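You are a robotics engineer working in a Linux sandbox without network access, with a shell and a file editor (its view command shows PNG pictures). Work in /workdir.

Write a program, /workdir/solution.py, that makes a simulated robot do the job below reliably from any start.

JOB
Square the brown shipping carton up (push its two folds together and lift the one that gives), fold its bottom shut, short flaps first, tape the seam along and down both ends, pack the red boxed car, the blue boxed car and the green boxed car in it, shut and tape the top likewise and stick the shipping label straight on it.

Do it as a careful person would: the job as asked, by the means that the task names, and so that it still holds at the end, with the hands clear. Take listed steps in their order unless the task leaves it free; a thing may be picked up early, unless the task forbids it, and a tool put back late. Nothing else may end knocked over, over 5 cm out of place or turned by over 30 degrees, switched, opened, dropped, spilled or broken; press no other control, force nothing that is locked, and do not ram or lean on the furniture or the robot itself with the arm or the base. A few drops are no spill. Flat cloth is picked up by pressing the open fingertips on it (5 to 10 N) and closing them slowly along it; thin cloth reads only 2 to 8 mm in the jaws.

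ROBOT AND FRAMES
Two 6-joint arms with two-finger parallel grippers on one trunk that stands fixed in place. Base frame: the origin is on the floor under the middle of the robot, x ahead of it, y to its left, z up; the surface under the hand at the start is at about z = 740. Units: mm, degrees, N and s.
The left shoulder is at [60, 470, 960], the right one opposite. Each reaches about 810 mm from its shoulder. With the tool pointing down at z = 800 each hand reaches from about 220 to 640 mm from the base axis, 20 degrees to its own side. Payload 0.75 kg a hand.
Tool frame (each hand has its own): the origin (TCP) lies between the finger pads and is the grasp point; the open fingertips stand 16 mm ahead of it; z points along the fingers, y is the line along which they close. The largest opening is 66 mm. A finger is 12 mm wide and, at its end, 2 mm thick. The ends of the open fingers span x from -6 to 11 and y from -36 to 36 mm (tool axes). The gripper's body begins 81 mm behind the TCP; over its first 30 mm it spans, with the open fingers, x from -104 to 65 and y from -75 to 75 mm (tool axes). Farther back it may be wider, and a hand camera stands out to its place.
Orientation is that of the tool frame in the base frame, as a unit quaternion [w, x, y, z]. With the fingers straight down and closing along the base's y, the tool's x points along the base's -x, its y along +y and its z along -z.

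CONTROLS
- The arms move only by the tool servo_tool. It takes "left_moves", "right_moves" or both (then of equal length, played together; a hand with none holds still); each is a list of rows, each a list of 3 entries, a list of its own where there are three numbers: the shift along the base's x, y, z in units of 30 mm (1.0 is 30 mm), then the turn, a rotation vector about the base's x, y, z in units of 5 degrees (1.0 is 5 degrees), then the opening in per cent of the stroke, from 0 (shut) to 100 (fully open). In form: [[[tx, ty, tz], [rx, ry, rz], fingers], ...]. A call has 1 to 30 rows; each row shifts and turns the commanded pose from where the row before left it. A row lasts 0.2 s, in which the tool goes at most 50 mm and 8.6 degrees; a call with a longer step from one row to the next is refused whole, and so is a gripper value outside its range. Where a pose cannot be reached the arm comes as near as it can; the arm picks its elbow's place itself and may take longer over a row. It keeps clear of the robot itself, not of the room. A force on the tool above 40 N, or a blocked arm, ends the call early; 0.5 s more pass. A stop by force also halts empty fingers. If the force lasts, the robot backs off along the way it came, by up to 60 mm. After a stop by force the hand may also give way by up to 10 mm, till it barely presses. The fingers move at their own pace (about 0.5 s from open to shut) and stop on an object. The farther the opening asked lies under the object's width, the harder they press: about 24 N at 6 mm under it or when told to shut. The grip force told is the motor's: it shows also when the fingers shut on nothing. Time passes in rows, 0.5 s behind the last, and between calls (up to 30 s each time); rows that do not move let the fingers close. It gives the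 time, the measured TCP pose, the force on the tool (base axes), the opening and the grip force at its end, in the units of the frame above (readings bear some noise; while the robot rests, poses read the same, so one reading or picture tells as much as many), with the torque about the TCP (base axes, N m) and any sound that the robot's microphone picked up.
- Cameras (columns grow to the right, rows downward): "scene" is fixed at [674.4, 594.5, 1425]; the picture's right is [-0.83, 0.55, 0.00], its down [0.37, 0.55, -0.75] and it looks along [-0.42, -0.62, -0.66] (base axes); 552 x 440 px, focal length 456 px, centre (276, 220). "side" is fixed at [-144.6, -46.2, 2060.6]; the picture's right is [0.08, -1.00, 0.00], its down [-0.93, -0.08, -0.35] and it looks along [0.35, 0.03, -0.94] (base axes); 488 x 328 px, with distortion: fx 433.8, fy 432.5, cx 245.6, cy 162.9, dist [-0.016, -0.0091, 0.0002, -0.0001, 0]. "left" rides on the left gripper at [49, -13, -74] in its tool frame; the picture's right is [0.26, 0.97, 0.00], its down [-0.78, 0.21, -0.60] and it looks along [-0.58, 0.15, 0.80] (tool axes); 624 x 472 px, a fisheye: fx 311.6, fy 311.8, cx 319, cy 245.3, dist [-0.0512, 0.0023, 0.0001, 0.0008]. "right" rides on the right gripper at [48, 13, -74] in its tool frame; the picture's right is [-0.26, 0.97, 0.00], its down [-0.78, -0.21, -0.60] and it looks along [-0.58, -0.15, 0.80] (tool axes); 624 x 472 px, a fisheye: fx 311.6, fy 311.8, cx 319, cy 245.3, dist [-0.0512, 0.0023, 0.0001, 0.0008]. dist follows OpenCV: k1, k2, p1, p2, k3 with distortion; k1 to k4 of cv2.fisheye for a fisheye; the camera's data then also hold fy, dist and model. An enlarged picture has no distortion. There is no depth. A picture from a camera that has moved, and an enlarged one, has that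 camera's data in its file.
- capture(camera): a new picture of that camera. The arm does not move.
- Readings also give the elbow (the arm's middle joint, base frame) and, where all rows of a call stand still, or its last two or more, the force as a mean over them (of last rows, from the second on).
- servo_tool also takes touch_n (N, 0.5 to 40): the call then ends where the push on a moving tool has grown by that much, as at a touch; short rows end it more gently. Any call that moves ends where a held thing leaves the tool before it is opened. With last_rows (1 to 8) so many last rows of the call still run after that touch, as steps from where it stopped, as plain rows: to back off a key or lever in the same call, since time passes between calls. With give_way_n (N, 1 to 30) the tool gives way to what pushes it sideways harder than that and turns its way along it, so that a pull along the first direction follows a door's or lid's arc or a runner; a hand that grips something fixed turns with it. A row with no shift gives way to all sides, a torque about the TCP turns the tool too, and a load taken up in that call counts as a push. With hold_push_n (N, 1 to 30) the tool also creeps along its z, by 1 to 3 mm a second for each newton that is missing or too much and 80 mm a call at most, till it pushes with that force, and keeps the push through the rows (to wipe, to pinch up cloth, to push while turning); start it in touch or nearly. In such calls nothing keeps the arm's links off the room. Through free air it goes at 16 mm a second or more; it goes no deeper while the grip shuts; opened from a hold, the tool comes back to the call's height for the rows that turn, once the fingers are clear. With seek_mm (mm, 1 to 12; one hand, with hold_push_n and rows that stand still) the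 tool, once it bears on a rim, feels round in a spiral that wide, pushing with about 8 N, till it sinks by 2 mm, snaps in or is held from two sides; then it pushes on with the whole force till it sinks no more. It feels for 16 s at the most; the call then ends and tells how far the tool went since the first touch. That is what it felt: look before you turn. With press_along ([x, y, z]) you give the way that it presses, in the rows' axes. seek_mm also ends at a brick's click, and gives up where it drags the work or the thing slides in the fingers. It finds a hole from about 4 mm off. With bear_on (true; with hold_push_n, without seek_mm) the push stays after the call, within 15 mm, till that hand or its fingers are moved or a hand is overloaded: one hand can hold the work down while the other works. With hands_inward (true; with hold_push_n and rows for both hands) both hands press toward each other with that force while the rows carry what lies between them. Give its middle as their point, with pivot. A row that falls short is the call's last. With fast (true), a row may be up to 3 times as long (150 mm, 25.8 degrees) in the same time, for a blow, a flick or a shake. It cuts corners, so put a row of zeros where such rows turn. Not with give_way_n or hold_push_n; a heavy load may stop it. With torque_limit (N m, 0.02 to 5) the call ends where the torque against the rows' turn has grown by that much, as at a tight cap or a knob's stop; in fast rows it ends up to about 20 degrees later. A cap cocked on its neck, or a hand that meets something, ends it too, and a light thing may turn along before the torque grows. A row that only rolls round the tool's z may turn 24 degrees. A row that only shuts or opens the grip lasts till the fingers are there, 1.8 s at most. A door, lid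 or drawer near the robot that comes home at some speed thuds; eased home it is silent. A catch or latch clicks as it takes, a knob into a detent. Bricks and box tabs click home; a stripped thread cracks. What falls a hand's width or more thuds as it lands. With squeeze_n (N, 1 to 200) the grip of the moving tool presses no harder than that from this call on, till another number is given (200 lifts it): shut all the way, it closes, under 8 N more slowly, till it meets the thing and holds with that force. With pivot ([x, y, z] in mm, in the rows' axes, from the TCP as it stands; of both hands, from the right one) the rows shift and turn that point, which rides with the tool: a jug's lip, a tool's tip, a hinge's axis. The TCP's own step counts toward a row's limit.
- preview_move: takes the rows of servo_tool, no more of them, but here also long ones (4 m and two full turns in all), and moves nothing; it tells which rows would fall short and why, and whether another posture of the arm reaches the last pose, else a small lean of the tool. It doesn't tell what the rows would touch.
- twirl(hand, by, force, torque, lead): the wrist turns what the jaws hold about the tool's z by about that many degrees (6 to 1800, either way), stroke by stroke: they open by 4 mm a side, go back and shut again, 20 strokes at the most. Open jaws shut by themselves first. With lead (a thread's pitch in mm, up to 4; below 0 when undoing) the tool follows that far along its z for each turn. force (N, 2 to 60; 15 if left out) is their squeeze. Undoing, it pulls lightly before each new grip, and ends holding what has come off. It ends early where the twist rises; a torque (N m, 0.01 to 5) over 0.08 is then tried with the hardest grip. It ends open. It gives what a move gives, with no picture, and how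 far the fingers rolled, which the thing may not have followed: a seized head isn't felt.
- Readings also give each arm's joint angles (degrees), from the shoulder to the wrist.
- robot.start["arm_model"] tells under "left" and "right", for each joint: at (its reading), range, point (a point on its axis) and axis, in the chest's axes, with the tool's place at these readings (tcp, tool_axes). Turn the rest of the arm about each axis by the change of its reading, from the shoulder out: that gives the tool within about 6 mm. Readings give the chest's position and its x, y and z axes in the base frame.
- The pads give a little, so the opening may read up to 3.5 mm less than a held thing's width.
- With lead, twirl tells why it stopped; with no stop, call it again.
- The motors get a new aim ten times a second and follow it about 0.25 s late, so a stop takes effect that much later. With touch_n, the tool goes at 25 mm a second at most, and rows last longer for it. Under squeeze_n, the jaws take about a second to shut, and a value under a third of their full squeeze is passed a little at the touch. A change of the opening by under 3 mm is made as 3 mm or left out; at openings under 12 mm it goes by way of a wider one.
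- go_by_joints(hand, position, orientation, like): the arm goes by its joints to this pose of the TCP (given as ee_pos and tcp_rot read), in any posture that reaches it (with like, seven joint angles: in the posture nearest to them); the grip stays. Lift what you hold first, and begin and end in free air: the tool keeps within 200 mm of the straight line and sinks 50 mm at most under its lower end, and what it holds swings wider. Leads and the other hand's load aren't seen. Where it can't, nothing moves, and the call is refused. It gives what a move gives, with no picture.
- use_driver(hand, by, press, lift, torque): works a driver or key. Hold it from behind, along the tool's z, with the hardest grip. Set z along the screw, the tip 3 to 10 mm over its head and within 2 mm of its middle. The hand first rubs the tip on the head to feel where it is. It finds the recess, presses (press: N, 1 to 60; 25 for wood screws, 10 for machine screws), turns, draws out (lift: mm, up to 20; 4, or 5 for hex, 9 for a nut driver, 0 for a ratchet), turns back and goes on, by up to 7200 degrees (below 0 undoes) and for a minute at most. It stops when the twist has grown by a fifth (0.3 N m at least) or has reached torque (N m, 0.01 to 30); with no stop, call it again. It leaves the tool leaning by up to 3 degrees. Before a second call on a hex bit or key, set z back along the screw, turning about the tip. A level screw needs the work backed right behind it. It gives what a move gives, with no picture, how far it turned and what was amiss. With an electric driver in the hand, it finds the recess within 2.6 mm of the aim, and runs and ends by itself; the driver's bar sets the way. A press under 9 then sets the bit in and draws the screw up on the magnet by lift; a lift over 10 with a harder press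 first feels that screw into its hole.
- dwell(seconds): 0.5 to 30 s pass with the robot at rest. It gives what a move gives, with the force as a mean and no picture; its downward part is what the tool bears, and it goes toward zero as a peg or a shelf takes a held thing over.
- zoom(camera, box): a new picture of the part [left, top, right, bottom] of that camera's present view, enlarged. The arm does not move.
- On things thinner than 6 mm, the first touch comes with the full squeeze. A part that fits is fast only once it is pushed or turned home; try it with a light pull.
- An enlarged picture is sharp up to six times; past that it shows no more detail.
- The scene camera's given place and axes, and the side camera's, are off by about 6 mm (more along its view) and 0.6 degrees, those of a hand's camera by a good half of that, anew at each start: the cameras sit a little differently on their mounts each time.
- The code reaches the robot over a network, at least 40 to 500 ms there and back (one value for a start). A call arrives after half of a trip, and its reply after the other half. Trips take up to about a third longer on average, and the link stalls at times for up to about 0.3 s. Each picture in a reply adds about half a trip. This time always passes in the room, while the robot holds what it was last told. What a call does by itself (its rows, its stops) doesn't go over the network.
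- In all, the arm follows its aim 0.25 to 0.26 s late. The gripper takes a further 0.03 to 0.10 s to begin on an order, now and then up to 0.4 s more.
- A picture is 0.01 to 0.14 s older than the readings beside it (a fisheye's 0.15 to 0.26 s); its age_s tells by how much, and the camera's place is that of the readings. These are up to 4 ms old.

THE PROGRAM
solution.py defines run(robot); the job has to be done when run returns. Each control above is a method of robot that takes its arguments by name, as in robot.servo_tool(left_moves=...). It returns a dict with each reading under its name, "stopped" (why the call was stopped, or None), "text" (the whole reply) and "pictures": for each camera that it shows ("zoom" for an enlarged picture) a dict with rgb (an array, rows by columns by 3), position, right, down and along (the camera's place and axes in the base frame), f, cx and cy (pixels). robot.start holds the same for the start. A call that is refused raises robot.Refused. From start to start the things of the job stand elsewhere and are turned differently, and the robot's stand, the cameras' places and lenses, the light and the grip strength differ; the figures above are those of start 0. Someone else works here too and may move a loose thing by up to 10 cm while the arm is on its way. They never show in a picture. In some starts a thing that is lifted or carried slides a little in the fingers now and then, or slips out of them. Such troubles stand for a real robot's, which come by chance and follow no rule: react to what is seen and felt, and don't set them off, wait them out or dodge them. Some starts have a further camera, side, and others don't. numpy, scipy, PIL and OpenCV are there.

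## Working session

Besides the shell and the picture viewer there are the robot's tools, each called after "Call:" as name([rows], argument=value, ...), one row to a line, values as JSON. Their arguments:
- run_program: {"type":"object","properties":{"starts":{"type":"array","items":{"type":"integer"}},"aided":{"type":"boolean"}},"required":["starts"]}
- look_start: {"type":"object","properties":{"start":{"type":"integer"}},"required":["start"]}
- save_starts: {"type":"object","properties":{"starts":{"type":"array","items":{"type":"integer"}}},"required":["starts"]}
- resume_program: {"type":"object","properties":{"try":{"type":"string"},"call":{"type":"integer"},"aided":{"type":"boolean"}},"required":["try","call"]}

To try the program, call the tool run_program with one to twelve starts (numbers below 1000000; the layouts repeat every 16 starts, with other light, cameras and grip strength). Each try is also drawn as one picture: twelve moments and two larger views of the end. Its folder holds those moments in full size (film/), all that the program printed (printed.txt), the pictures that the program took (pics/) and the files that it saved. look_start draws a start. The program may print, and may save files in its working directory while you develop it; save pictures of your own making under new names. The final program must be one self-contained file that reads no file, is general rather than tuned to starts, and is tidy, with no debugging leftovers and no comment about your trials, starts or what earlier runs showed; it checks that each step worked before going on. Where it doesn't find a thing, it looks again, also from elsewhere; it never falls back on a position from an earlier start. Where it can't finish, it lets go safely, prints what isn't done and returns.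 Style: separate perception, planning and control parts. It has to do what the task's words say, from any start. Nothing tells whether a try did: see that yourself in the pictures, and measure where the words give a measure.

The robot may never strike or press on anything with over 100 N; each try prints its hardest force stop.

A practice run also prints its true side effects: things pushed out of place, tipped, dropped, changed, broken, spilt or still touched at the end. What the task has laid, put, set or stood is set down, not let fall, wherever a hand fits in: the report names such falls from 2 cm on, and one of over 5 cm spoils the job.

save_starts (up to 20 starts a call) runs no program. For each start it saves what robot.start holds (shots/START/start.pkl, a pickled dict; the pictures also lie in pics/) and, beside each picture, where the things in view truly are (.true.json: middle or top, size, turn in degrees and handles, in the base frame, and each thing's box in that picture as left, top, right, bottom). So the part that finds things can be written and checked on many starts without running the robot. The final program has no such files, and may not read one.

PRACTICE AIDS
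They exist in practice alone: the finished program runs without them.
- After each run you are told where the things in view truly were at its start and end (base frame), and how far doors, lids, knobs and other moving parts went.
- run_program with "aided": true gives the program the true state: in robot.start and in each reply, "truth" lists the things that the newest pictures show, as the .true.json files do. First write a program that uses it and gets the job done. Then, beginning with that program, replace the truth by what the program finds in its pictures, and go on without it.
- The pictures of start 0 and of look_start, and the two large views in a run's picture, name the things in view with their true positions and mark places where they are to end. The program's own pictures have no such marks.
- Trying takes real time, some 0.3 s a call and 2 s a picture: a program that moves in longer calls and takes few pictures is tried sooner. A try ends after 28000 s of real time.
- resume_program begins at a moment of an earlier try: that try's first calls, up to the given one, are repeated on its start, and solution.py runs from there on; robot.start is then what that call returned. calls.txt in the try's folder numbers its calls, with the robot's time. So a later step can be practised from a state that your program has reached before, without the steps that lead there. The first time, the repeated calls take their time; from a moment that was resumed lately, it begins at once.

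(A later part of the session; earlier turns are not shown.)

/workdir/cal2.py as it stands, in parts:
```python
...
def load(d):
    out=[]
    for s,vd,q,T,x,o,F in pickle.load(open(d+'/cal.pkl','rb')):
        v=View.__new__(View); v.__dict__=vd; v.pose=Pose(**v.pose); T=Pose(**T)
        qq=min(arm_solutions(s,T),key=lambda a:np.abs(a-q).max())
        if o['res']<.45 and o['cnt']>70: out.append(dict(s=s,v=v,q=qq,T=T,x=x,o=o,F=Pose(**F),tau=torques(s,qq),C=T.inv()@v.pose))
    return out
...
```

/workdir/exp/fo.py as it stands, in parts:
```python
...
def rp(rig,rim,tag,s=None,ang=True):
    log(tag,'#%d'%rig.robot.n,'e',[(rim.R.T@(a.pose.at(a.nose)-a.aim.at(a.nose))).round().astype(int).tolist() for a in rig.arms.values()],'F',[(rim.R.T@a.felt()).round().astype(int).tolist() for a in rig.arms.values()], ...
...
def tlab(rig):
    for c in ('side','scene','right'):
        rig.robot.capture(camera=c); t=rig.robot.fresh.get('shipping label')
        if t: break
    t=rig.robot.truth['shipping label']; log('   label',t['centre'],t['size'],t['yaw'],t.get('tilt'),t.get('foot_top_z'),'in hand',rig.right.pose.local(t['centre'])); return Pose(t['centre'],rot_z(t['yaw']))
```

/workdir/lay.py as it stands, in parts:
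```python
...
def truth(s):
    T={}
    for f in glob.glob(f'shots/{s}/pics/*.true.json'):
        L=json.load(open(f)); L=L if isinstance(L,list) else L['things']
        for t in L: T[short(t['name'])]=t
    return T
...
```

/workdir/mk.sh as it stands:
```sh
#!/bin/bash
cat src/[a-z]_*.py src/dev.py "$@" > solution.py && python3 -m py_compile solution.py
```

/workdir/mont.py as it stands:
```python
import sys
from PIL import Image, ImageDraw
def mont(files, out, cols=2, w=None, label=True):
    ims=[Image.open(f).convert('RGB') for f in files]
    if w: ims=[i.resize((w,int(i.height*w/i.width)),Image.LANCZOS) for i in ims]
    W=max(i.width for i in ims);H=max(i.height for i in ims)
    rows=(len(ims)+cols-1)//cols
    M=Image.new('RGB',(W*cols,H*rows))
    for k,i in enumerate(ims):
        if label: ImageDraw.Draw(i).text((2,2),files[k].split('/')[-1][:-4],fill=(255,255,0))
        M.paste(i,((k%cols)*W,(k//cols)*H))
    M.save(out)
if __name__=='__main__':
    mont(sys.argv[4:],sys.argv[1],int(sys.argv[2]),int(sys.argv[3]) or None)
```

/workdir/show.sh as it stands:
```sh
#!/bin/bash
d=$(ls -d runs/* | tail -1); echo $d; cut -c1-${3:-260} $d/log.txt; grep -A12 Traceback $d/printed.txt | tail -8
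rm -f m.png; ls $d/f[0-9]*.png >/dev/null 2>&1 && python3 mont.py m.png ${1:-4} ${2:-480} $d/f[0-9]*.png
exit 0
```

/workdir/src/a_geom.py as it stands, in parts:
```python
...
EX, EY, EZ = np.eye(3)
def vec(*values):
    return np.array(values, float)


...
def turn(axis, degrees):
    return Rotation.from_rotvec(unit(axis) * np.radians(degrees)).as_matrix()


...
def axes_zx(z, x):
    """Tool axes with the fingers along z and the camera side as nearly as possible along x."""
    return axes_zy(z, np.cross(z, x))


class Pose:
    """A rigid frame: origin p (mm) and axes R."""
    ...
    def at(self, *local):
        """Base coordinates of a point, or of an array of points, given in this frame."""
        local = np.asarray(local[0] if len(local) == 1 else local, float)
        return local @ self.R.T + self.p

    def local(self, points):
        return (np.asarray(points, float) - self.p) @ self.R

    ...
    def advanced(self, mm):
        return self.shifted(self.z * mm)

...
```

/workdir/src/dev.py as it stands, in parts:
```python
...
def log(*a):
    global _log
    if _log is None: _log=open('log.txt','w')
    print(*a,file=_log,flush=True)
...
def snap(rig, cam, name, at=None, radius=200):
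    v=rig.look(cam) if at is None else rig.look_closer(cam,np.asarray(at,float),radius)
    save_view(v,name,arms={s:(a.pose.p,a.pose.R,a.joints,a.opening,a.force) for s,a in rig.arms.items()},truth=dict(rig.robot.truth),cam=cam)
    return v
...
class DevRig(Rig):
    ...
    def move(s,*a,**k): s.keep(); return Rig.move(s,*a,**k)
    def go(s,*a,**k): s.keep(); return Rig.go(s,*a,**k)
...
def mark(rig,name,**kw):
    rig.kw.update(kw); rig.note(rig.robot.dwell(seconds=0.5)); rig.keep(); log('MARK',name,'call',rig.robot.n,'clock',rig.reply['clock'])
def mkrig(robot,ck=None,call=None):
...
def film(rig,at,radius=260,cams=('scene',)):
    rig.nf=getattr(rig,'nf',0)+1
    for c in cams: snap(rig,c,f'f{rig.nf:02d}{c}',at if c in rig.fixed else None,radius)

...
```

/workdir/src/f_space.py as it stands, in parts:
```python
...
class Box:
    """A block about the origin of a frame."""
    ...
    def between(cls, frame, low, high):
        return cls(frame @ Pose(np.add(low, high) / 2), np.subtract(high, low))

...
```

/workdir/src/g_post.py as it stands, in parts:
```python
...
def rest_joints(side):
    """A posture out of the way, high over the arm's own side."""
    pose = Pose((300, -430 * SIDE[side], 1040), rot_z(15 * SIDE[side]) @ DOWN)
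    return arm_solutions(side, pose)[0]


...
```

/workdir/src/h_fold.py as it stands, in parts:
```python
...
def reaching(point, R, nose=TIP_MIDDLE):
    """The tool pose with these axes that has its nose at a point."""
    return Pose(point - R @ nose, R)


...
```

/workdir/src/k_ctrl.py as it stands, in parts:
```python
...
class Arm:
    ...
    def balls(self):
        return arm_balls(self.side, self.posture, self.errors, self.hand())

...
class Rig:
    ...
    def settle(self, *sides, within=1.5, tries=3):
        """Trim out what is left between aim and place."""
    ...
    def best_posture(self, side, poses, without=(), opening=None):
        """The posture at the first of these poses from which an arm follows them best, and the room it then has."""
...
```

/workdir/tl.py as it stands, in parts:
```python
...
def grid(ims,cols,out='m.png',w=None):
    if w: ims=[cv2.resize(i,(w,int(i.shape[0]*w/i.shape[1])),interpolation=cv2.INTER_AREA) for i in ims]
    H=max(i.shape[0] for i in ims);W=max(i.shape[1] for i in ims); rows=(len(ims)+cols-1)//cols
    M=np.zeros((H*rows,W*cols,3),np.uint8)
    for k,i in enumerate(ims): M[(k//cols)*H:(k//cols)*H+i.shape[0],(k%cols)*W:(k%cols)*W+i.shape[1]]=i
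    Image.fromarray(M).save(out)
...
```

```bash
cd /workdir; cat > exp/e54.py <<'EOF'
def run(robot):
    rig=mkrig(robot,'078_start1',662); L,R=rig.left,rig.right; rim=rig.kw['rim']; cam=np.sign(rig.kw['P'].x@rig.kw['Lb'].x)
    S=rim@Pose((0,-10,2.2)); log('plan',R.posture,cam)
    def hold(y,z,pitch=17): return reaching(S.at(0,y,z),axes_zx(turn(S.x,-pitch)@S.y,cam*S.x))
    press=lambda y,z,x=0: reaching(S.at(x,y,z),axes_zx(turn(rim.y,-25)@-EZ,-rim.x))
    R.burden=Box.between(Pose(),(-35,-28,17),(41,28,115)).balls()
    q,sc=rig.best_posture('right',[hold(-30,90),hold(-43,5)],('carton',),0); log('plan',q,sc); rig.go('right',q,rest=2,pace=.6); rig.settle('right'); R.burden=R.burden[:0]
    log(S.local(tlab(rig).p)); film(rig,rim.p,130,('right','scene')); snap(rig,'side','f00',vec(800,0,810),110)
    for y,z in ((-30,55),(-34,40),(-40,24),(-42,12)):
        s=rig.move({'right':hold(y,z)},speed=30,rest=2); rp(rig,rim,f'lay{z}',s,False); log(S.local(tlab(rig).p)); film(rig,rim.p,130,('scene',))
    q,sc=rig.best_posture('left',[press(22,50),press(22,0),press(-30,0)],('carton',),34); log('plan',q,sc); rig.go('left',q,grip=34,rest=2); rig.settle('left'); mark(rig,'laid',S=S,cam=cam)
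    s=rig.move({'left':press(22,0)},speed=40,rest=1); s=rig.move(pushes={'left':-8*EZ},rest=1); rp(rig,rim,'press',s,False); film(rig,rim.p,130,('left',)); log(S.local(tlab(rig).p))
    s=rig.move({'right':hold(-42,12)},grips={'right':14},speed=30,rest=2); rp(rig,rim,'open',s,False); film(rig,rim.p,130,('right','scene'))
    s=rig.move({'right':hold(-85,12)},speed=25,rest=2); rp(rig,rim,'back',s,False); film(rig,rim.p,130,('right','scene')); log(S.local(tlab(rig).p))
    rig.move({'right':R.aim.advanced(-60)}); mark(rig,'free'); s=rig.move({'left':press(-32,0)},speed=30,rest=2); rp(rig,rim,'wipe',s,False)
    rig.move({'left':press(-32,60)},pushes={'left':0*EZ}); rig.go('left',rest_joints('left')); log(S.local(tlab(rig).p)); film(rig,rim.p,130,('right','scene')); mark(rig,'label'); log(rig.robot.truth['shipping label'])
EOF
./mk.sh exp/sq.py exp/fo.py exp/e54.py && python3 dry.py; ls runs/076_start1 runs/078_start1 | head -60
```

```text
plan [ -2.1  19.9 109.4  88.3  25.1 -27.1] -1.0
plan [ 48.8  13.5 128.6 157.1  32.5 -82.7] 24.26715788474909
plan [ 59.9  35.4  69.  -16.8  54.   39.1] 27.51943946469262
dry ok 34 s
runs/076_start1:
calls.txt
f00.pkl
f00.png
f01.pkl
f01.png
f01scene.pkl
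f01scene.png
f01side.pkl
f01side.png
f02.pkl
f02.png
film
film.png
log.txt
pics
printed.txt
solution.py
states.pkl

runs/078_start1:
calls.txt
f00.pkl
f00.png
f01right.pkl
f01right.png
f02right.pkl
f02right.png
f02scene.pkl
f02scene.png
f03right.pkl
f03right.png
f03scene.pkl
f03scene.png
f04right.pkl
f04right.png
f04scene.pkl
f04scene.png
f05right.pkl
f05right.png
f05scene.pkl
f05scene.png
film
film.png
log.txt
pics
printed.txt
solution.py
states.pkl
```

Call:
resume_program(try="078_start1", call=662, aided=true)

```text
start 1: the program ran to its end; ended at 1066 s after 42 calls; force stops 0; side effects: none; picture: runs/079_start1/film.png
truly, at the start (base frame, mm): brown shipping carton middle [495.0, 66.0, 742.0], turned -103.0 degrees; red boxed car middle [405.0, 366.0, 761.0], turned -53.0 degrees; brown shipping carton inside top [449.0, 76.0, 816.0], turned -103.0 degrees; blue boxed car middle [659.0, 246.0, 761.0], turned -18.0 degrees; green boxed car middle [543.0, 375.0, 761.0], turned -80.0 degrees; shipping label middle [643.0, -376.0, 815.0], turned -59.0 degrees; brown shipping carton left bottom flap middle [417.0, 112.0, 748.0], turned to 0.0 degrees (shut 90.0, open 0.0); brown shipping carton back bottom flap middle [375.0, -56.0, 751.0], turned to 0.0 degrees (shut 90.0, open 0.0); brown shipping carton front bottom flap middle [407.0, 86.0, 742.0], turned to 0.0 degrees (shut 90.0, open 0.0); brown shipping carton left wall middle [501.0, 93.0, 748.0], turned to 2.0 degrees (shut 90.0, open 0.0); brown shipping carton back wall middle [463.0, -75.0, 751.0], turned to 178.0 degrees (shut 90.0, open 0.0); brown shipping carton left top flap middle [585.0, 74.0, 748.0], turned to 0.0 degrees (shut 90.0, open 0.0); brown shipping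 carton front top flap middle [583.0, 46.0, 742.0], turned to 0.0 degrees (shut 90.0, open 0.0); brown shipping carton back top flap middle [551.0, -95.0, 751.0], turned to 0.0 degrees (shut 90.0, open 0.0)
truly, at the end (base frame, mm): brown shipping carton middle [347.0, -125.0, 795.0], turned 152.0 degrees; blue boxed car middle [325.0, -25.0, 769.0], turned -114.0 degrees; shipping label middle [378.0, -72.0, 850.0], turned -28.0 degrees; brown shipping carton front top flap middle [364.0, -92.0, 848.0], turned to 90.3 degrees (shut 90.0, open 0.0); brown shipping carton right top flap middle [324.0, -29.0, 844.0], turned to 89.9 degrees (shut 90.0, open 0.0); brown shipping carton left top flap middle [439.0, -89.0, 844.0], turned to 89.9 degrees (shut 90.0, open 0.0); brown shipping carton back top flap middle [399.0, -26.0, 848.0], turned to 90.2 degrees (shut 90.0, open 0.0); brown shipping carton right wall middle [292.0, -11.0, 795.0], turned to 89.9 degrees (shut 90.0, open 0.0); brown shipping carton left wall middle [471.0, -107.0, 795.0], turned to 89.9 degrees (shut 90.0, open 0.0); brown shipping carton back wall middle [416.0, 7.0, 795.0], turned to 90.1 degrees (shut 90.0, open 0.0); red tape gun middle [403.0, -346.0, 769.0], turned -68.0 degrees; label feeder middle [666.0, -362.0, 777.0], turned -59.0 degrees; guide pillar middle [405.0, -595.0, 775.0], turned -90.0 degrees
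truly, parts that move: brown shipping carton left bottom flap turns from 90 (shut) to 0 (open) degrees: 0 at the start, 0 to 0 on the way, 0 at the end; brown shipping carton back bottom flap turns from 90 (shut) to 0 (open) degrees: 0 at the start, 0 to 0 on the way, 0 at the end; brown shipping carton front bottom flap turns from 90 (shut) to 0 (open) degrees: 0 at the start, 0 to 0 on the way, 0 at the end; brown shipping carton left wall turns from 90 (shut) to 0 (open) degrees: 2 at the start, 2 to 89.9 on the way, 89.9 at the end; brown shipping carton back wall turns from 90 (shut) to 0 (open) degrees: 178 at the start, 90.1 to 178 on the way, 90.1 at the end; brown shipping carton left top flap turns from 90 (shut) to 0 (open) degrees: 0 at the start, 0 to 90 on the way, 89.9 at the end; brown shipping carton front top flap turns from 90 (shut) to 0 (open) degrees: 0 at the start, 0 to 90.3 on the way, 90.3 at the end; brown shipping carton back top flap turns from 90 (shut) to 0 (open) degrees: 0 at the start, 0 to 90.3 on the way, 90.2 at the end
```

```bash
cd /workdir; ./show.sh 4 400
```

```text
runs/079_start1
plan [ -2.1  19.9 109.4  88.3  25.1 -27.1] -1.0
plan [ 48.8  13.5 128.6 157.1  32.5 -82.7] 24.26715788474909
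   label [392.0, -29.0, 917.0] [76.0, 114.0, 0.0] -29.0 32 [890.0, 944.0] in hand [  1.1 -12.9  56.7]
[ 1.8  4.7 66.3]
lay55 #669 e [[-2, 0, 1], [0, 1, 2]] F [[1, 0, -1], [-1, -7, 0]] ft [0, 4] gap 463  
   label [392.0, -28.0, 883.0] [76.0, 114.0, 0.0] -29.0 33 [856.0, 910.0] in hand [  1.9 -13.3  57.1]
[ 1.3  5.6 32.3]
lay40 #672 e [[-2, 0, 1], [-1, 2, 2]] F [[1, 0, -1], [-1, -17, 7]] ft [0, 4] gap 473  
   label [391.0, -29.0, 873.0] [76.0, 114.0, 0.0] -29.0 27 [850.0, 896.0] in hand [ 1.6 -8.3 57.6]
[ 0.9  4.2 22.3]
lay24 #675 e [[-2, 0, 1], [0, 1, 2]] F [[1, 0, -1], [0, 3, -2]] ft [0, 5] gap 485  
   label [390.0, -32.0, 865.0] [76.0, 114.0, 0.0] -29.0 17 [850.0, 880.0] in hand [ 1.9  0.3 58.6]
[ 1.6  1.1 14.3]
lay12 #678 e [[-2, 0, 1], [0, 1, 1]] F [[1, 0, -1], [0, 2, -5]] ft [0, 5] gap 492  
   label [390.0, -33.0, 859.0] [76.0, 114.0, 0.0] -30.0 7 [850.0, 868.0] in hand [ 0.9  7.1 58.3]
[2.1 0.2 8.3]
plan [ 59.9  35.4  69.  -16.8  54.   39.1] 27.51943946469262
MARK laid call 684 clock 1043.1
press #686 e [[2, 1, 4], [0, 0, -1]] F [[-5, 2, -5], [0, 0, -4]] ft [16, 2] gap 29  
   label [389.0, -35.0, 857.0] [76.0, 114.0, 0.0] -29.0 5 [850.0, 865.0] in hand [ 1.5  7.5 57.1]
[ 2.2 -2.   6.3]
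open #689 e [[2, 1, 4], [0, 0, -1]] F [[-7, 3, -1], [0, 4, -7]] ft [15, 4] gap 24  
back #692 e [[2, 2, 4], [-1, 1, -1]] F [[-7, 2, -2], [1, 3, -4]] ft [14, 10] gap 63  
   label [389.0, -35.0, 852.0] [76.0, 114.0, 0.0] -29.0 6 [850.0, 855.0] in hand [-0.5 14.  98.6]
[ 2.2 -2.   1.3]
MARK free call 697 clock 1055.8
wipe #698 e [[11, 18, 4], [-1, 1, 0]] F [[5, -8, -6], [0, -3, 0]] ft [16, 9] gap 58  
   label [378.0, -72.0, 850.0] [76.0, 114.0, 0.0] -28.0 0 [850.0, 850.0] in hand [ -9.6   0.2 123.8]
[ 11.2 -39.5  -0.7]
MARK label call 704 clock 1065.7
{'name': 'shipping label', 'centre': [378.0, -72.0, 850.0], 'size': [76.0, 114.0, 0.0], 'yaw': -28.0, 'tilt': 0, 'foot_top_z': [850.0, 850.0]}
```

View /workdir/m.png

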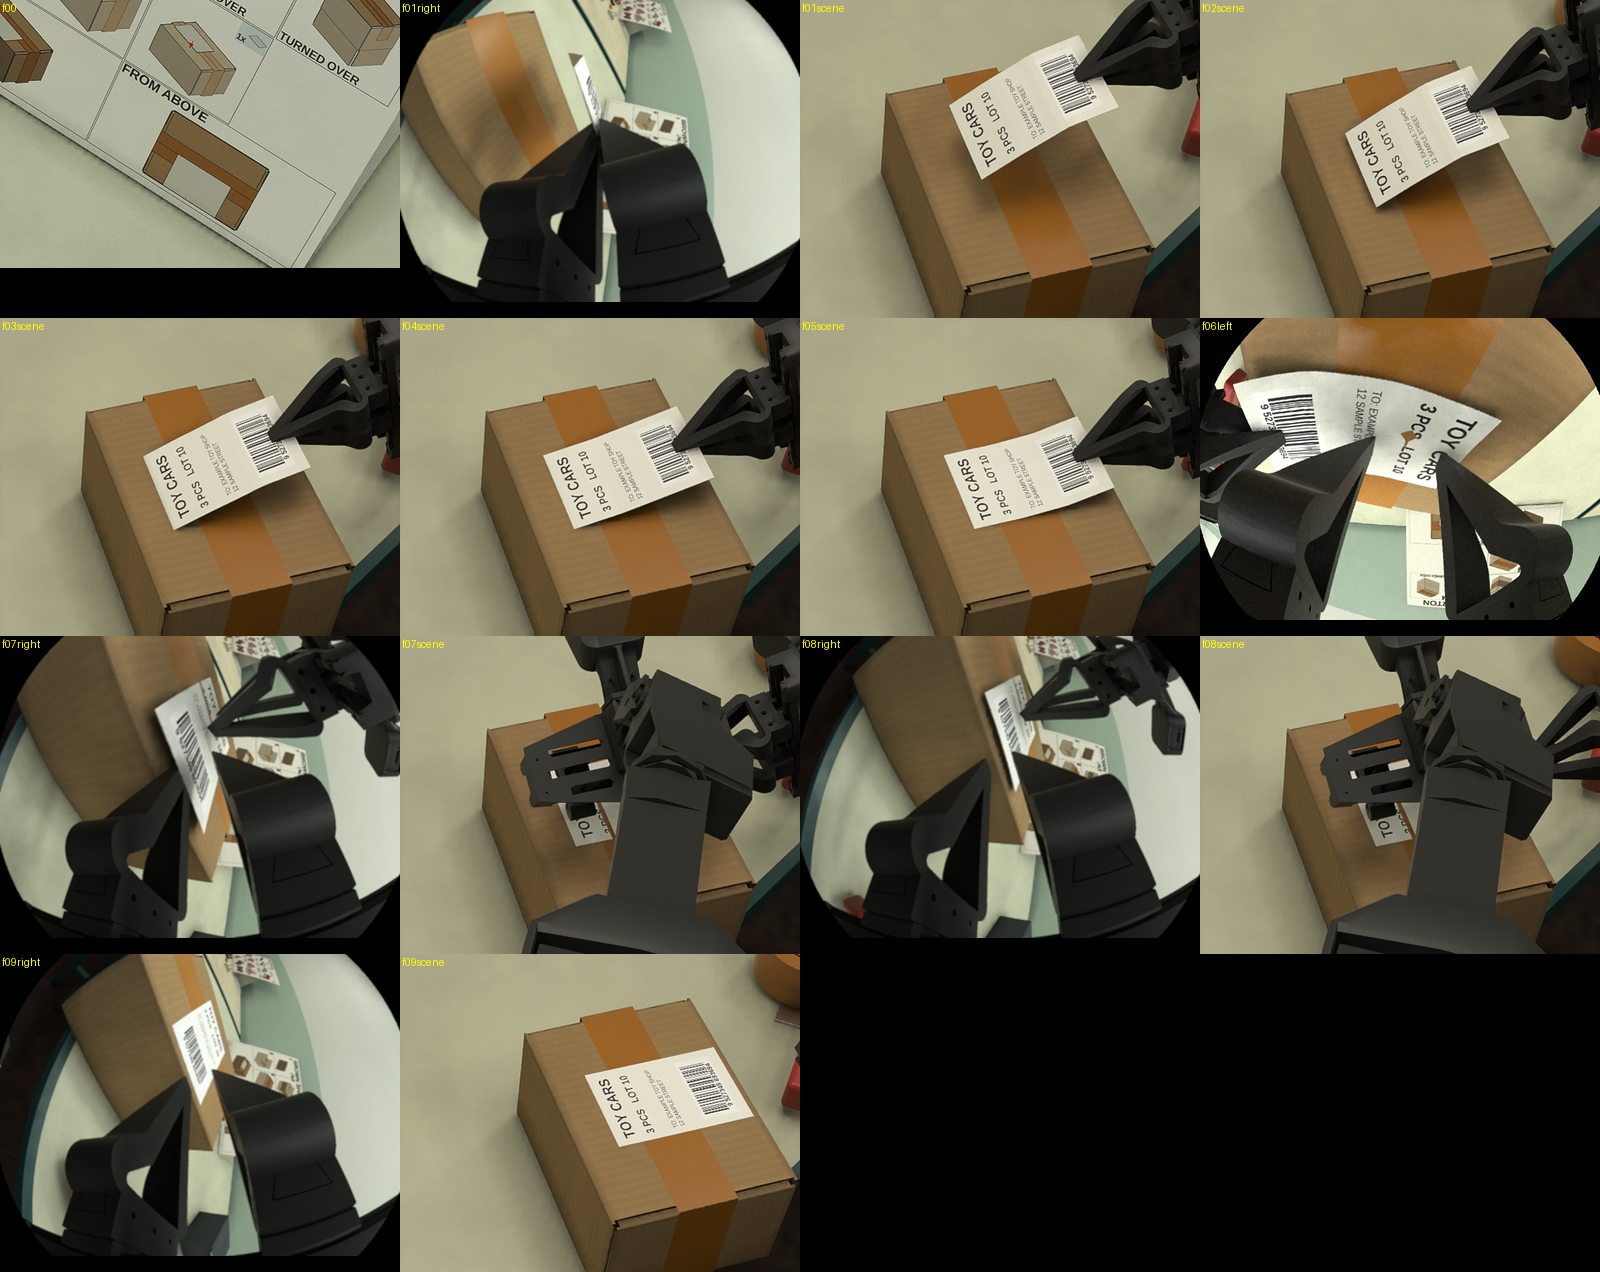

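```bash
cd /workdir; python3 -c "
from tl import *
a=np.array(Image.open('runs/079_start1/f00.png').convert('RGB')); print(a.shape)
b=np.array(Image.open('runs/078_start1/f00.png').convert('RGB')); print(b.shape)
h,w=a.shape[:2]
grid([cv2.resize(a[:int(h*.92),int(w*.25):int(w*.8)],None,fx=2,fy=2,interpolation=cv2.INTER_CUBIC),b],2)
"
```

```text
(327, 488, 3)
(624, 624, 3)
```

View /workdir/m.png

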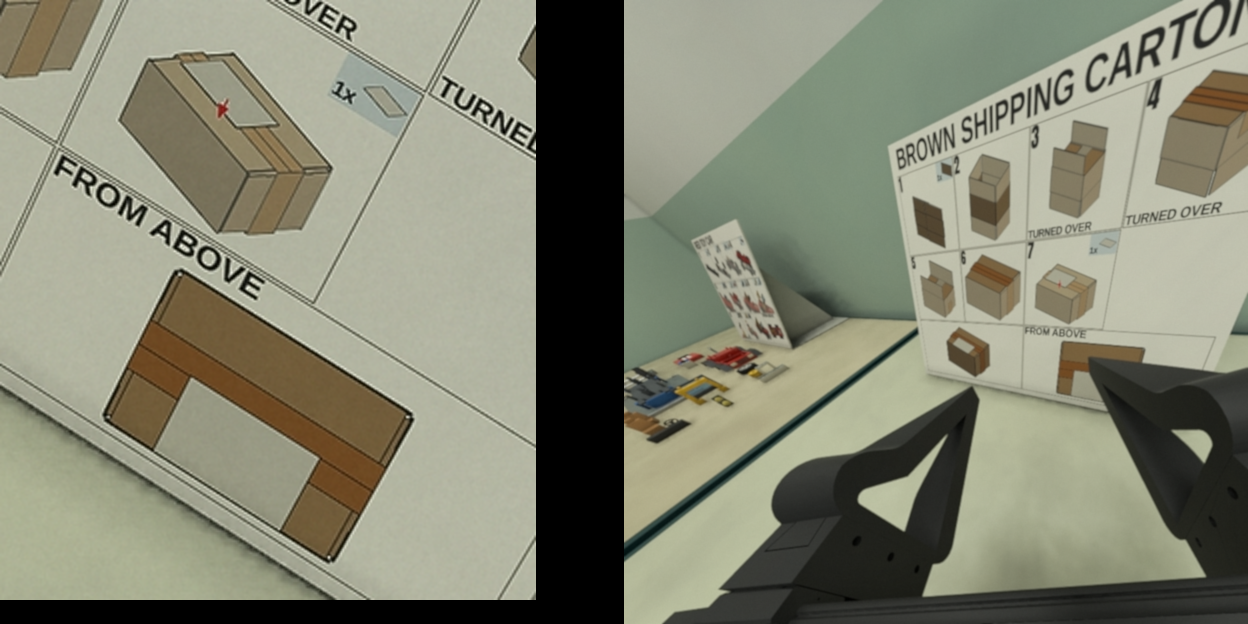

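```bash
cd /workdir; cat exp/e25.py | head -30; ls runs/075_start1/*.png runs/069_start1/*.png runs/074_start1/*.png| xargs -n1 | sed 's/runs.//' | tr '\n' ' '; python3 mont.py m.png 4 480 runs/075_start1/f01*.png runs/069_start1/f0[1-4]*.png
```

```text
def diag(th): return np.sqrt(200**2+145**2+2*200*145*np.cos(np.radians(th)))
def undiag(d): return np.degrees(np.arccos(np.clip((d*d-200**2-145**2)/(2*200*145),-1,1)))
def run(robot):
    rig=mkrig(robot,'033_start1/ck_table'); C=Pose(*rig.kw['C']); u,v=C.x,C.y; zl,zr=rig.kw['zl'],rig.kw['zr']; tp=vec(9,0,17)
    for a in rig.arms.values(): a.nose=tp
    def hands(l,r,lam,fold=v,lam2=None):
        x=unit(r-l); return {'left':tip_pose(l,axes_zx(turn(fold,-lam)@np.cross(fold,x),x),tp),'right':tip_pose(r,axes_zx(turn(fold,lam if lam2 is None else lam2)@np.cross(fold,x),-x),tp)}
    tips=lambda: [a.pose.at(tp) for a in (rig.left,rig.right)]
    def rep(tag,s):
        l,r=tips(); d=np.linalg.norm(r-l); log(tag,f'd={d:.1f} ({undiag(d):.0f}) eL{C.R.T@(l-rig.left.aim.at(tp))} eR{C.R.T@(r-rig.right.aim.at(tp))} lead',[round(a.sent.gap(a.reading)[0]) for a in rig.arms.values()],'felt',C.R.T@rig.left.felt(),C.R.T@rig.right.felt(),s or ''); angles(rig)
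    s=rig.move(hands(C.at(-106,-10,zl),C.at(251,-10,zr+2.6),20),pushes={'left':0*EZ,'right':0*EZ},rest=1); rig.settle('left','right',within=0.6)
    l0,r0=C.at(-100,-10,zl-.5),C.at(245,-10,zr+2.6)
    s=rig.move(hands(l0+2*u,r0-2*u,20),speed=15,rest=1); rep('touch',s)
    s=rig.move(hands(l0,r0,20),pushes={'left':11*u-1*EZ,'right':-11*u},rest=1); rep('11',s)
    for th,f,lam in ((8,15,20),(16,15,20),(25,14,22),(35,12,27),(45,10,32)):
        r=l0+200*u+turn(v,-th)@u*145; x=unit(r-l0)
        s=rig.move(hands(l0,r,lam),pushes={'left':f*x-1*EZ,'right':-f*x+.5*EZ},speed=30,rest=1); rep(f'th{th} f{f}',s)
        if s: return
    film(rig,C.at(70,0,60),cams=('left','right','scene'))
    checkpoint(rig,'45',C=(C.p,C.R),f=f)
069_start1/f01left.png 069_start1/f02left.png 069_start1/f03left.png 069_start1/f04left.png 069_start1/f05left.png 069_start1/f06left.png 069_start1/f07left.png 069_start1/f08left.png 069_start1/f09left.png 069_start1/f10left.png 069_start1/f11left.png 069_start1/f12left.png 069_start1/film.png 074_start1/f01scene.png 074_start1/f01side.png 074_start1/f02scene.png 074_start1/f02side.png 074_start1/f03left.png 074_start1/f03scene.png 074_start1/film.png 075_start1/f01left.png 075_start1/f01right.png 075_start1/f01scene.png 075_start1/f01side.png 075_start1/f02left.png 075_start1/f03scene.png 075_start1/f04scene.png 075_start1/f04side.png 075_start1/film.png 
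```

View /workdir/m.png

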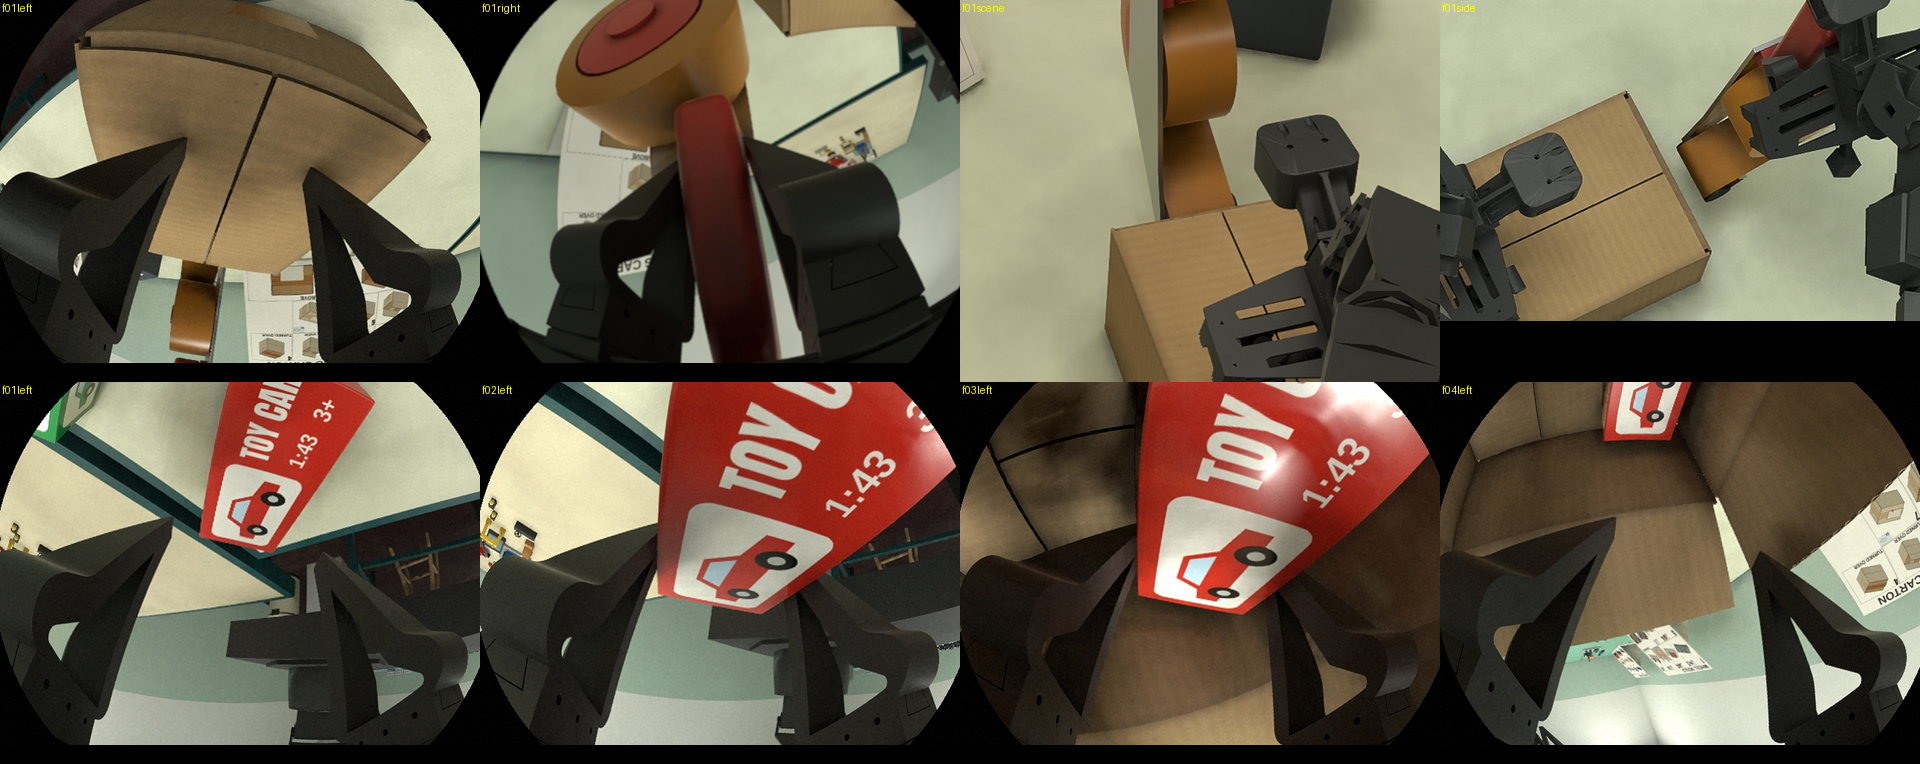

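```bash
cd /workdir; grep -l ck_table exp/*.py; cat exp/e24.py | cut -c1-330 | head -24; cat runs/033_start1/log.txt | cut -c1-220 | head -12; python3 - <<'EOF'
from lay import *
for s in range(16):
    T=truth(s); st_=pickle.load(open(f'shots/{s}/start.pkl','rb')); p=st_['pictures']
    f=lambda k:(lambda t:(f"{t['centre'][0]:.0f},{t['centre'][1]:.0f},{t['yaw']:.0f}" if t and 'centre' in t else '-'))(T.get(k))
    lf=[k for k in T if 'leaflet' in k]
    print(s,'C',f('carton'),'r',f('red boxed car'),'b',f('blue boxed car'),'g',f('green boxed car'),'gun',f('red tape gun'),'lab',f('shipping label'),'lf',f(lf[0]) if lf else '-','scene',np.round(p['scene']['position']).astype(int),round(p['scene']['f']),'side' in p and np.round(p['side']['position']).astype(int))
print(T[lf[0]],T['label feeder'],T['red tape gun'])
EOF
```

```text
exp/e20.py
exp/e21.py
exp/e23.py
exp/e24.py
exp/e25.py
exp/e26.py
exp/e30.py
def diag(th): return np.sqrt(200**2+145**2+2*200*145*np.cos(np.radians(th)))
def run(robot):
    rig=mkrig(robot,'033_start1/ck_table'); C=Pose(*rig.kw['C']); u,v=C.x,C.y; zl,zr=rig.kw['zl'],rig.kw['zr']; tp=vec(9,0,17)
    for a in rig.arms.values(): a.nose=tp
    def hands(l,r,lam,fold=v):
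        x=unit(r-l); return {'left':tip_pose(l,axes_zx(turn(fold,-lam)@np.cross(fold,x),x),tp),'right':tip_pose(r,axes_zx(turn(fold,lam)@np.cross(fold,x),-x),tp)}
    tips=lambda: [a.pose.at(tp) for a in (rig.left,rig.right)]
    def rep(tag,s):
        l,r=tips(); log(tag,f'd={np.linalg.norm(r-l):.1f} L{C.local(l)} R{C.local(r)} lead',[np.round(a.sent.gap(a.reading),1) for a in rig.arms.values()],'F',rig.left.force,rig.right.force,s or ''); angles(rig)
    s=rig.move(hands(C.at(-106,-10,zl),C.at(251,-10,zr+2.6),20),pushes={'left':0*EZ,'right':0*EZ},rest=1); rig.settle('left','right',within=0.6)
    l0,r0=C.at(-100,-10,zl-.5),C.at(245,-10,zr+2.6)
    s=rig.move(hands(l0+2*u,r0-2*u,20),speed=15,rest=1); rep('touch',s)
    for f,h in ((5,0),(9,0),(12,3),(14,8),(16,14),(17.5,20),(19,24),(20.5,28),(22,30),(23.5,30),(25,30)):
        x=unit(r0+h*EZ-l0)
        s=rig.move(hands(l0,l0+x*345,20),pushes={'left':f*x-1*EZ,'right':-f*x+.5*EZ},rest=1); rep(f'push{f}',s)
        if s: break
        l,r=tips()
        if np.linalg.norm(r-l)<335: break
    film(rig,C.at(70,0,30),cams=('left','right','scene'))
tight left [26 50 75 22 54 92] m20 table:-2 green boxed car:23 blue boxed car:35 | [  26   50   75 -158  -55  -88] m17 table:-2 green boxed car:23 blue boxed car:35
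tight right [ 33  34 107  27  26 105] m36 red tape gun:-15 table:1 label feeder:131 | [  33   34  107 -153  -31  -75] m22 red tape gun:-15 table:1 label feeder:131
table 5.9 5.6 #57 |l p[511.5 185.8 758.8] e[0.8 0.8 1.9][-0.2 -0.2 -0.2] F[ 8 -4 7] o49.8|r p[ 421.1 -190.6 758.6] e[-1.6 -0.2 1.7][-0.1 0.2 0.2] F[-4 -2 10] o49.5  
CHECKPOINT table call 58 clock 117.7
ready L[-105.9 -9.1 6. ] R[250.3 -9.9 11.1] #62 |l p[511.5 184.7 758.9] e[ 0.9 -0.3 0.1][ 0. -0.1 -0.1] F[-14 7 5] o49.8|r p[ 422.9 -189.8 764. ] e[0.2 0.6 0.6][ 0.1 -0.1 -0. ] F[ 2 2 -4] o50.1  
     lw=2 carton[495, 66, 742] y-103 t0
touch L[-101.3 -7.2 6. ] R[244.5 -7.9 11.6] #64 |l p[512.2 179.7 758.9] e[2.9 0.6 0.1][ 0.2 -0.1 0.4] F[-12 9 4] o50.1|r p[ 426.2 -184.5 764.5] e[2.1 0. 1.1][ 0.1 -0. -0.2] F[-8 -6 3] o50.1  
     lw=2 carton[496, 68, 742] y-103 t0
push15 L[-84.6 -10.7 8.5] R[232.7 -6.6 18.1] #68 |l p[505.3 164.6 761. ] e[ -4. -14.5 2.2][-1.5 0.2 -0.5] F[ 0 1 -2] o50.1|r p[ 429.8 -173.7 770.6] e[ 5.7 10.9 7.2][ 1.5 -1.3 -0.5] F[ 0 1 -4] o50.1  
     lw=2 carton[494, 50, 742] y-103 t0
push24 L[-75.7 -10.8 11.7] R[226.3 -3.9 23.6] #70 |l p[503.1 156.1 764.1] e[ -6.3 -23. 5.3][-2.1 0.5 0. ] F[ 0 1 -4] o50.1|r p[ 433.6 -168.2 775.8] e[ 9.5 16.4 12.4][ 2.3 -2.2 -0.9] F[ 1 2 -6] o50.1  
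     lw=2 carton[493, 49, 742] y-103 t0
0 C 297,29,-61 r 226,232,85 b 338,291,-85 g 529,259,63 gun - lab 430,-291,-77 lf 668,-101,-84 scene [ 674  594 1425] 456 [-145  -46 2061]
1 C 495,66,-103 r 405,366,-53 b 659,246,-18 g 543,375,-80 gun - lab 643,-376,-59 lf - scene [  60  513 1622] 424 [ 136 -198 2170]
2 C 384,182,-58 r 266,432,66 b 566,397,73 g 435,401,145 gun 339,-209,-68 lab 587,-175,-87 lf - scene [-444 1252 1895] 604 [ 204   27 1826]
3 C - r 436,219,-98 b 334,365,173 g 546,235,-79 gun - lab 598,-407,-60 lf - scene [  67 -965 1764] 604 [  95 -237 2166]
4 C 396,104,-105 r 308,383,-74 b 395,399,-92 g 531,328,-60 gun 405,-314,-72 lab 584,-281,-66 lf - scene [ 473  886 1369] 494 [  19  143 1794]
5 C 408,-8,-106 r 303,210,111 b 410,213,-78 g 550,184,-19 gun 393,-443,-80 lab 558,-328,-95 lf - scene [  -7  406 1563] 428 [ -18 -121 2078]
6 C 340,126,-71 r 327,379,77 b 433,349,-83 g 528,276,80 gun 385,-263,-76 lab 568,-198,-95 lf - scene [-319 -833 2107] 604 [  44 -155 2106]
7 C 497,52,-98 r 245,134,-101 b 378,247,-83 g 567,296,70 gun 315,-392,-68 lab 592,-358,-96 lf 736,-24,-88 scene [ 167  768 1442] 513 [ 176   90 1859]
8 C 378,77,-94 r 311,351,-67 b 420,283,87 g 566,316,82 gun 354,-334,-70 lab 557,-245,-60 lf - scene [ -83  739 1874] 593 [ 214  140 1808]
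9 C 379,103,-64 r 347,313,-91 b 464,335,89 g 599,337,-129 gun 403,-301,-81 lab 571,-284,-86 lf - scene [  20 -410 1580] 438 [ 277  190 1781]
10 C 382,57,-90 r 361,307,109 b 472,301,-92 g 662,250,-142 gun - lab 531,-282,-99 lf - scene [ 290 -611 1494] 493 [ 158  181 1731]
11 C 458,53,-96 r 325,276,-79 b 458,332,110 g 686,193,-168 gun - lab 596,-418,-126 lf - scene [ 118 -690 1564] 463 [ 194  158 1833]
12 C 374,-5,-97 r 241,247,-84 b 469,177,89 g 442,316,145 gun 308,-381,-66 lab 527,-355,-97 lf 668,9,-92 scene [ 597  726 1415] 501 [ -60  -27 1794]
13 C 459,152,-115 r 278,318,112 b 385,369,-90 g 575,412,74 gun - lab 502,-176,-66 lf - scene [ -48 -577 1853] 604 [ 229  118 1794]
14 C 361,111,-101 r 266,329,-86 b 458,335,-95 g 548,107,-98 gun 309,-312,-73 lab 497,-310,-62 lf 754,94,-88 scene [ 738 -454 1578] 382 [ 216   71 1811]
15 C 457,145,-103 r 367,376,-109 b 466,371,-89 g 628,326,-43 gun 481,-297,-84 lab 639,-302,-127 lf - scene [ 254  817 1428] 442 [ 184  122 1830]Traceback (most recent call last):
  File "<stdin>", line 7, in <module>
IndexError: list index out of range
```

```bash
cd /workdir; python3 - <<'EOF'
from tl import *
ims=[np.array(Image.open(glob.glob(f'shots/{s}/pics/*scene.png')[0]).convert('RGB')) for s in (0,3,6,7,9,10,13,14)]
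grid(ims,4,w=480)
EOF
```

```text
(no output)
```

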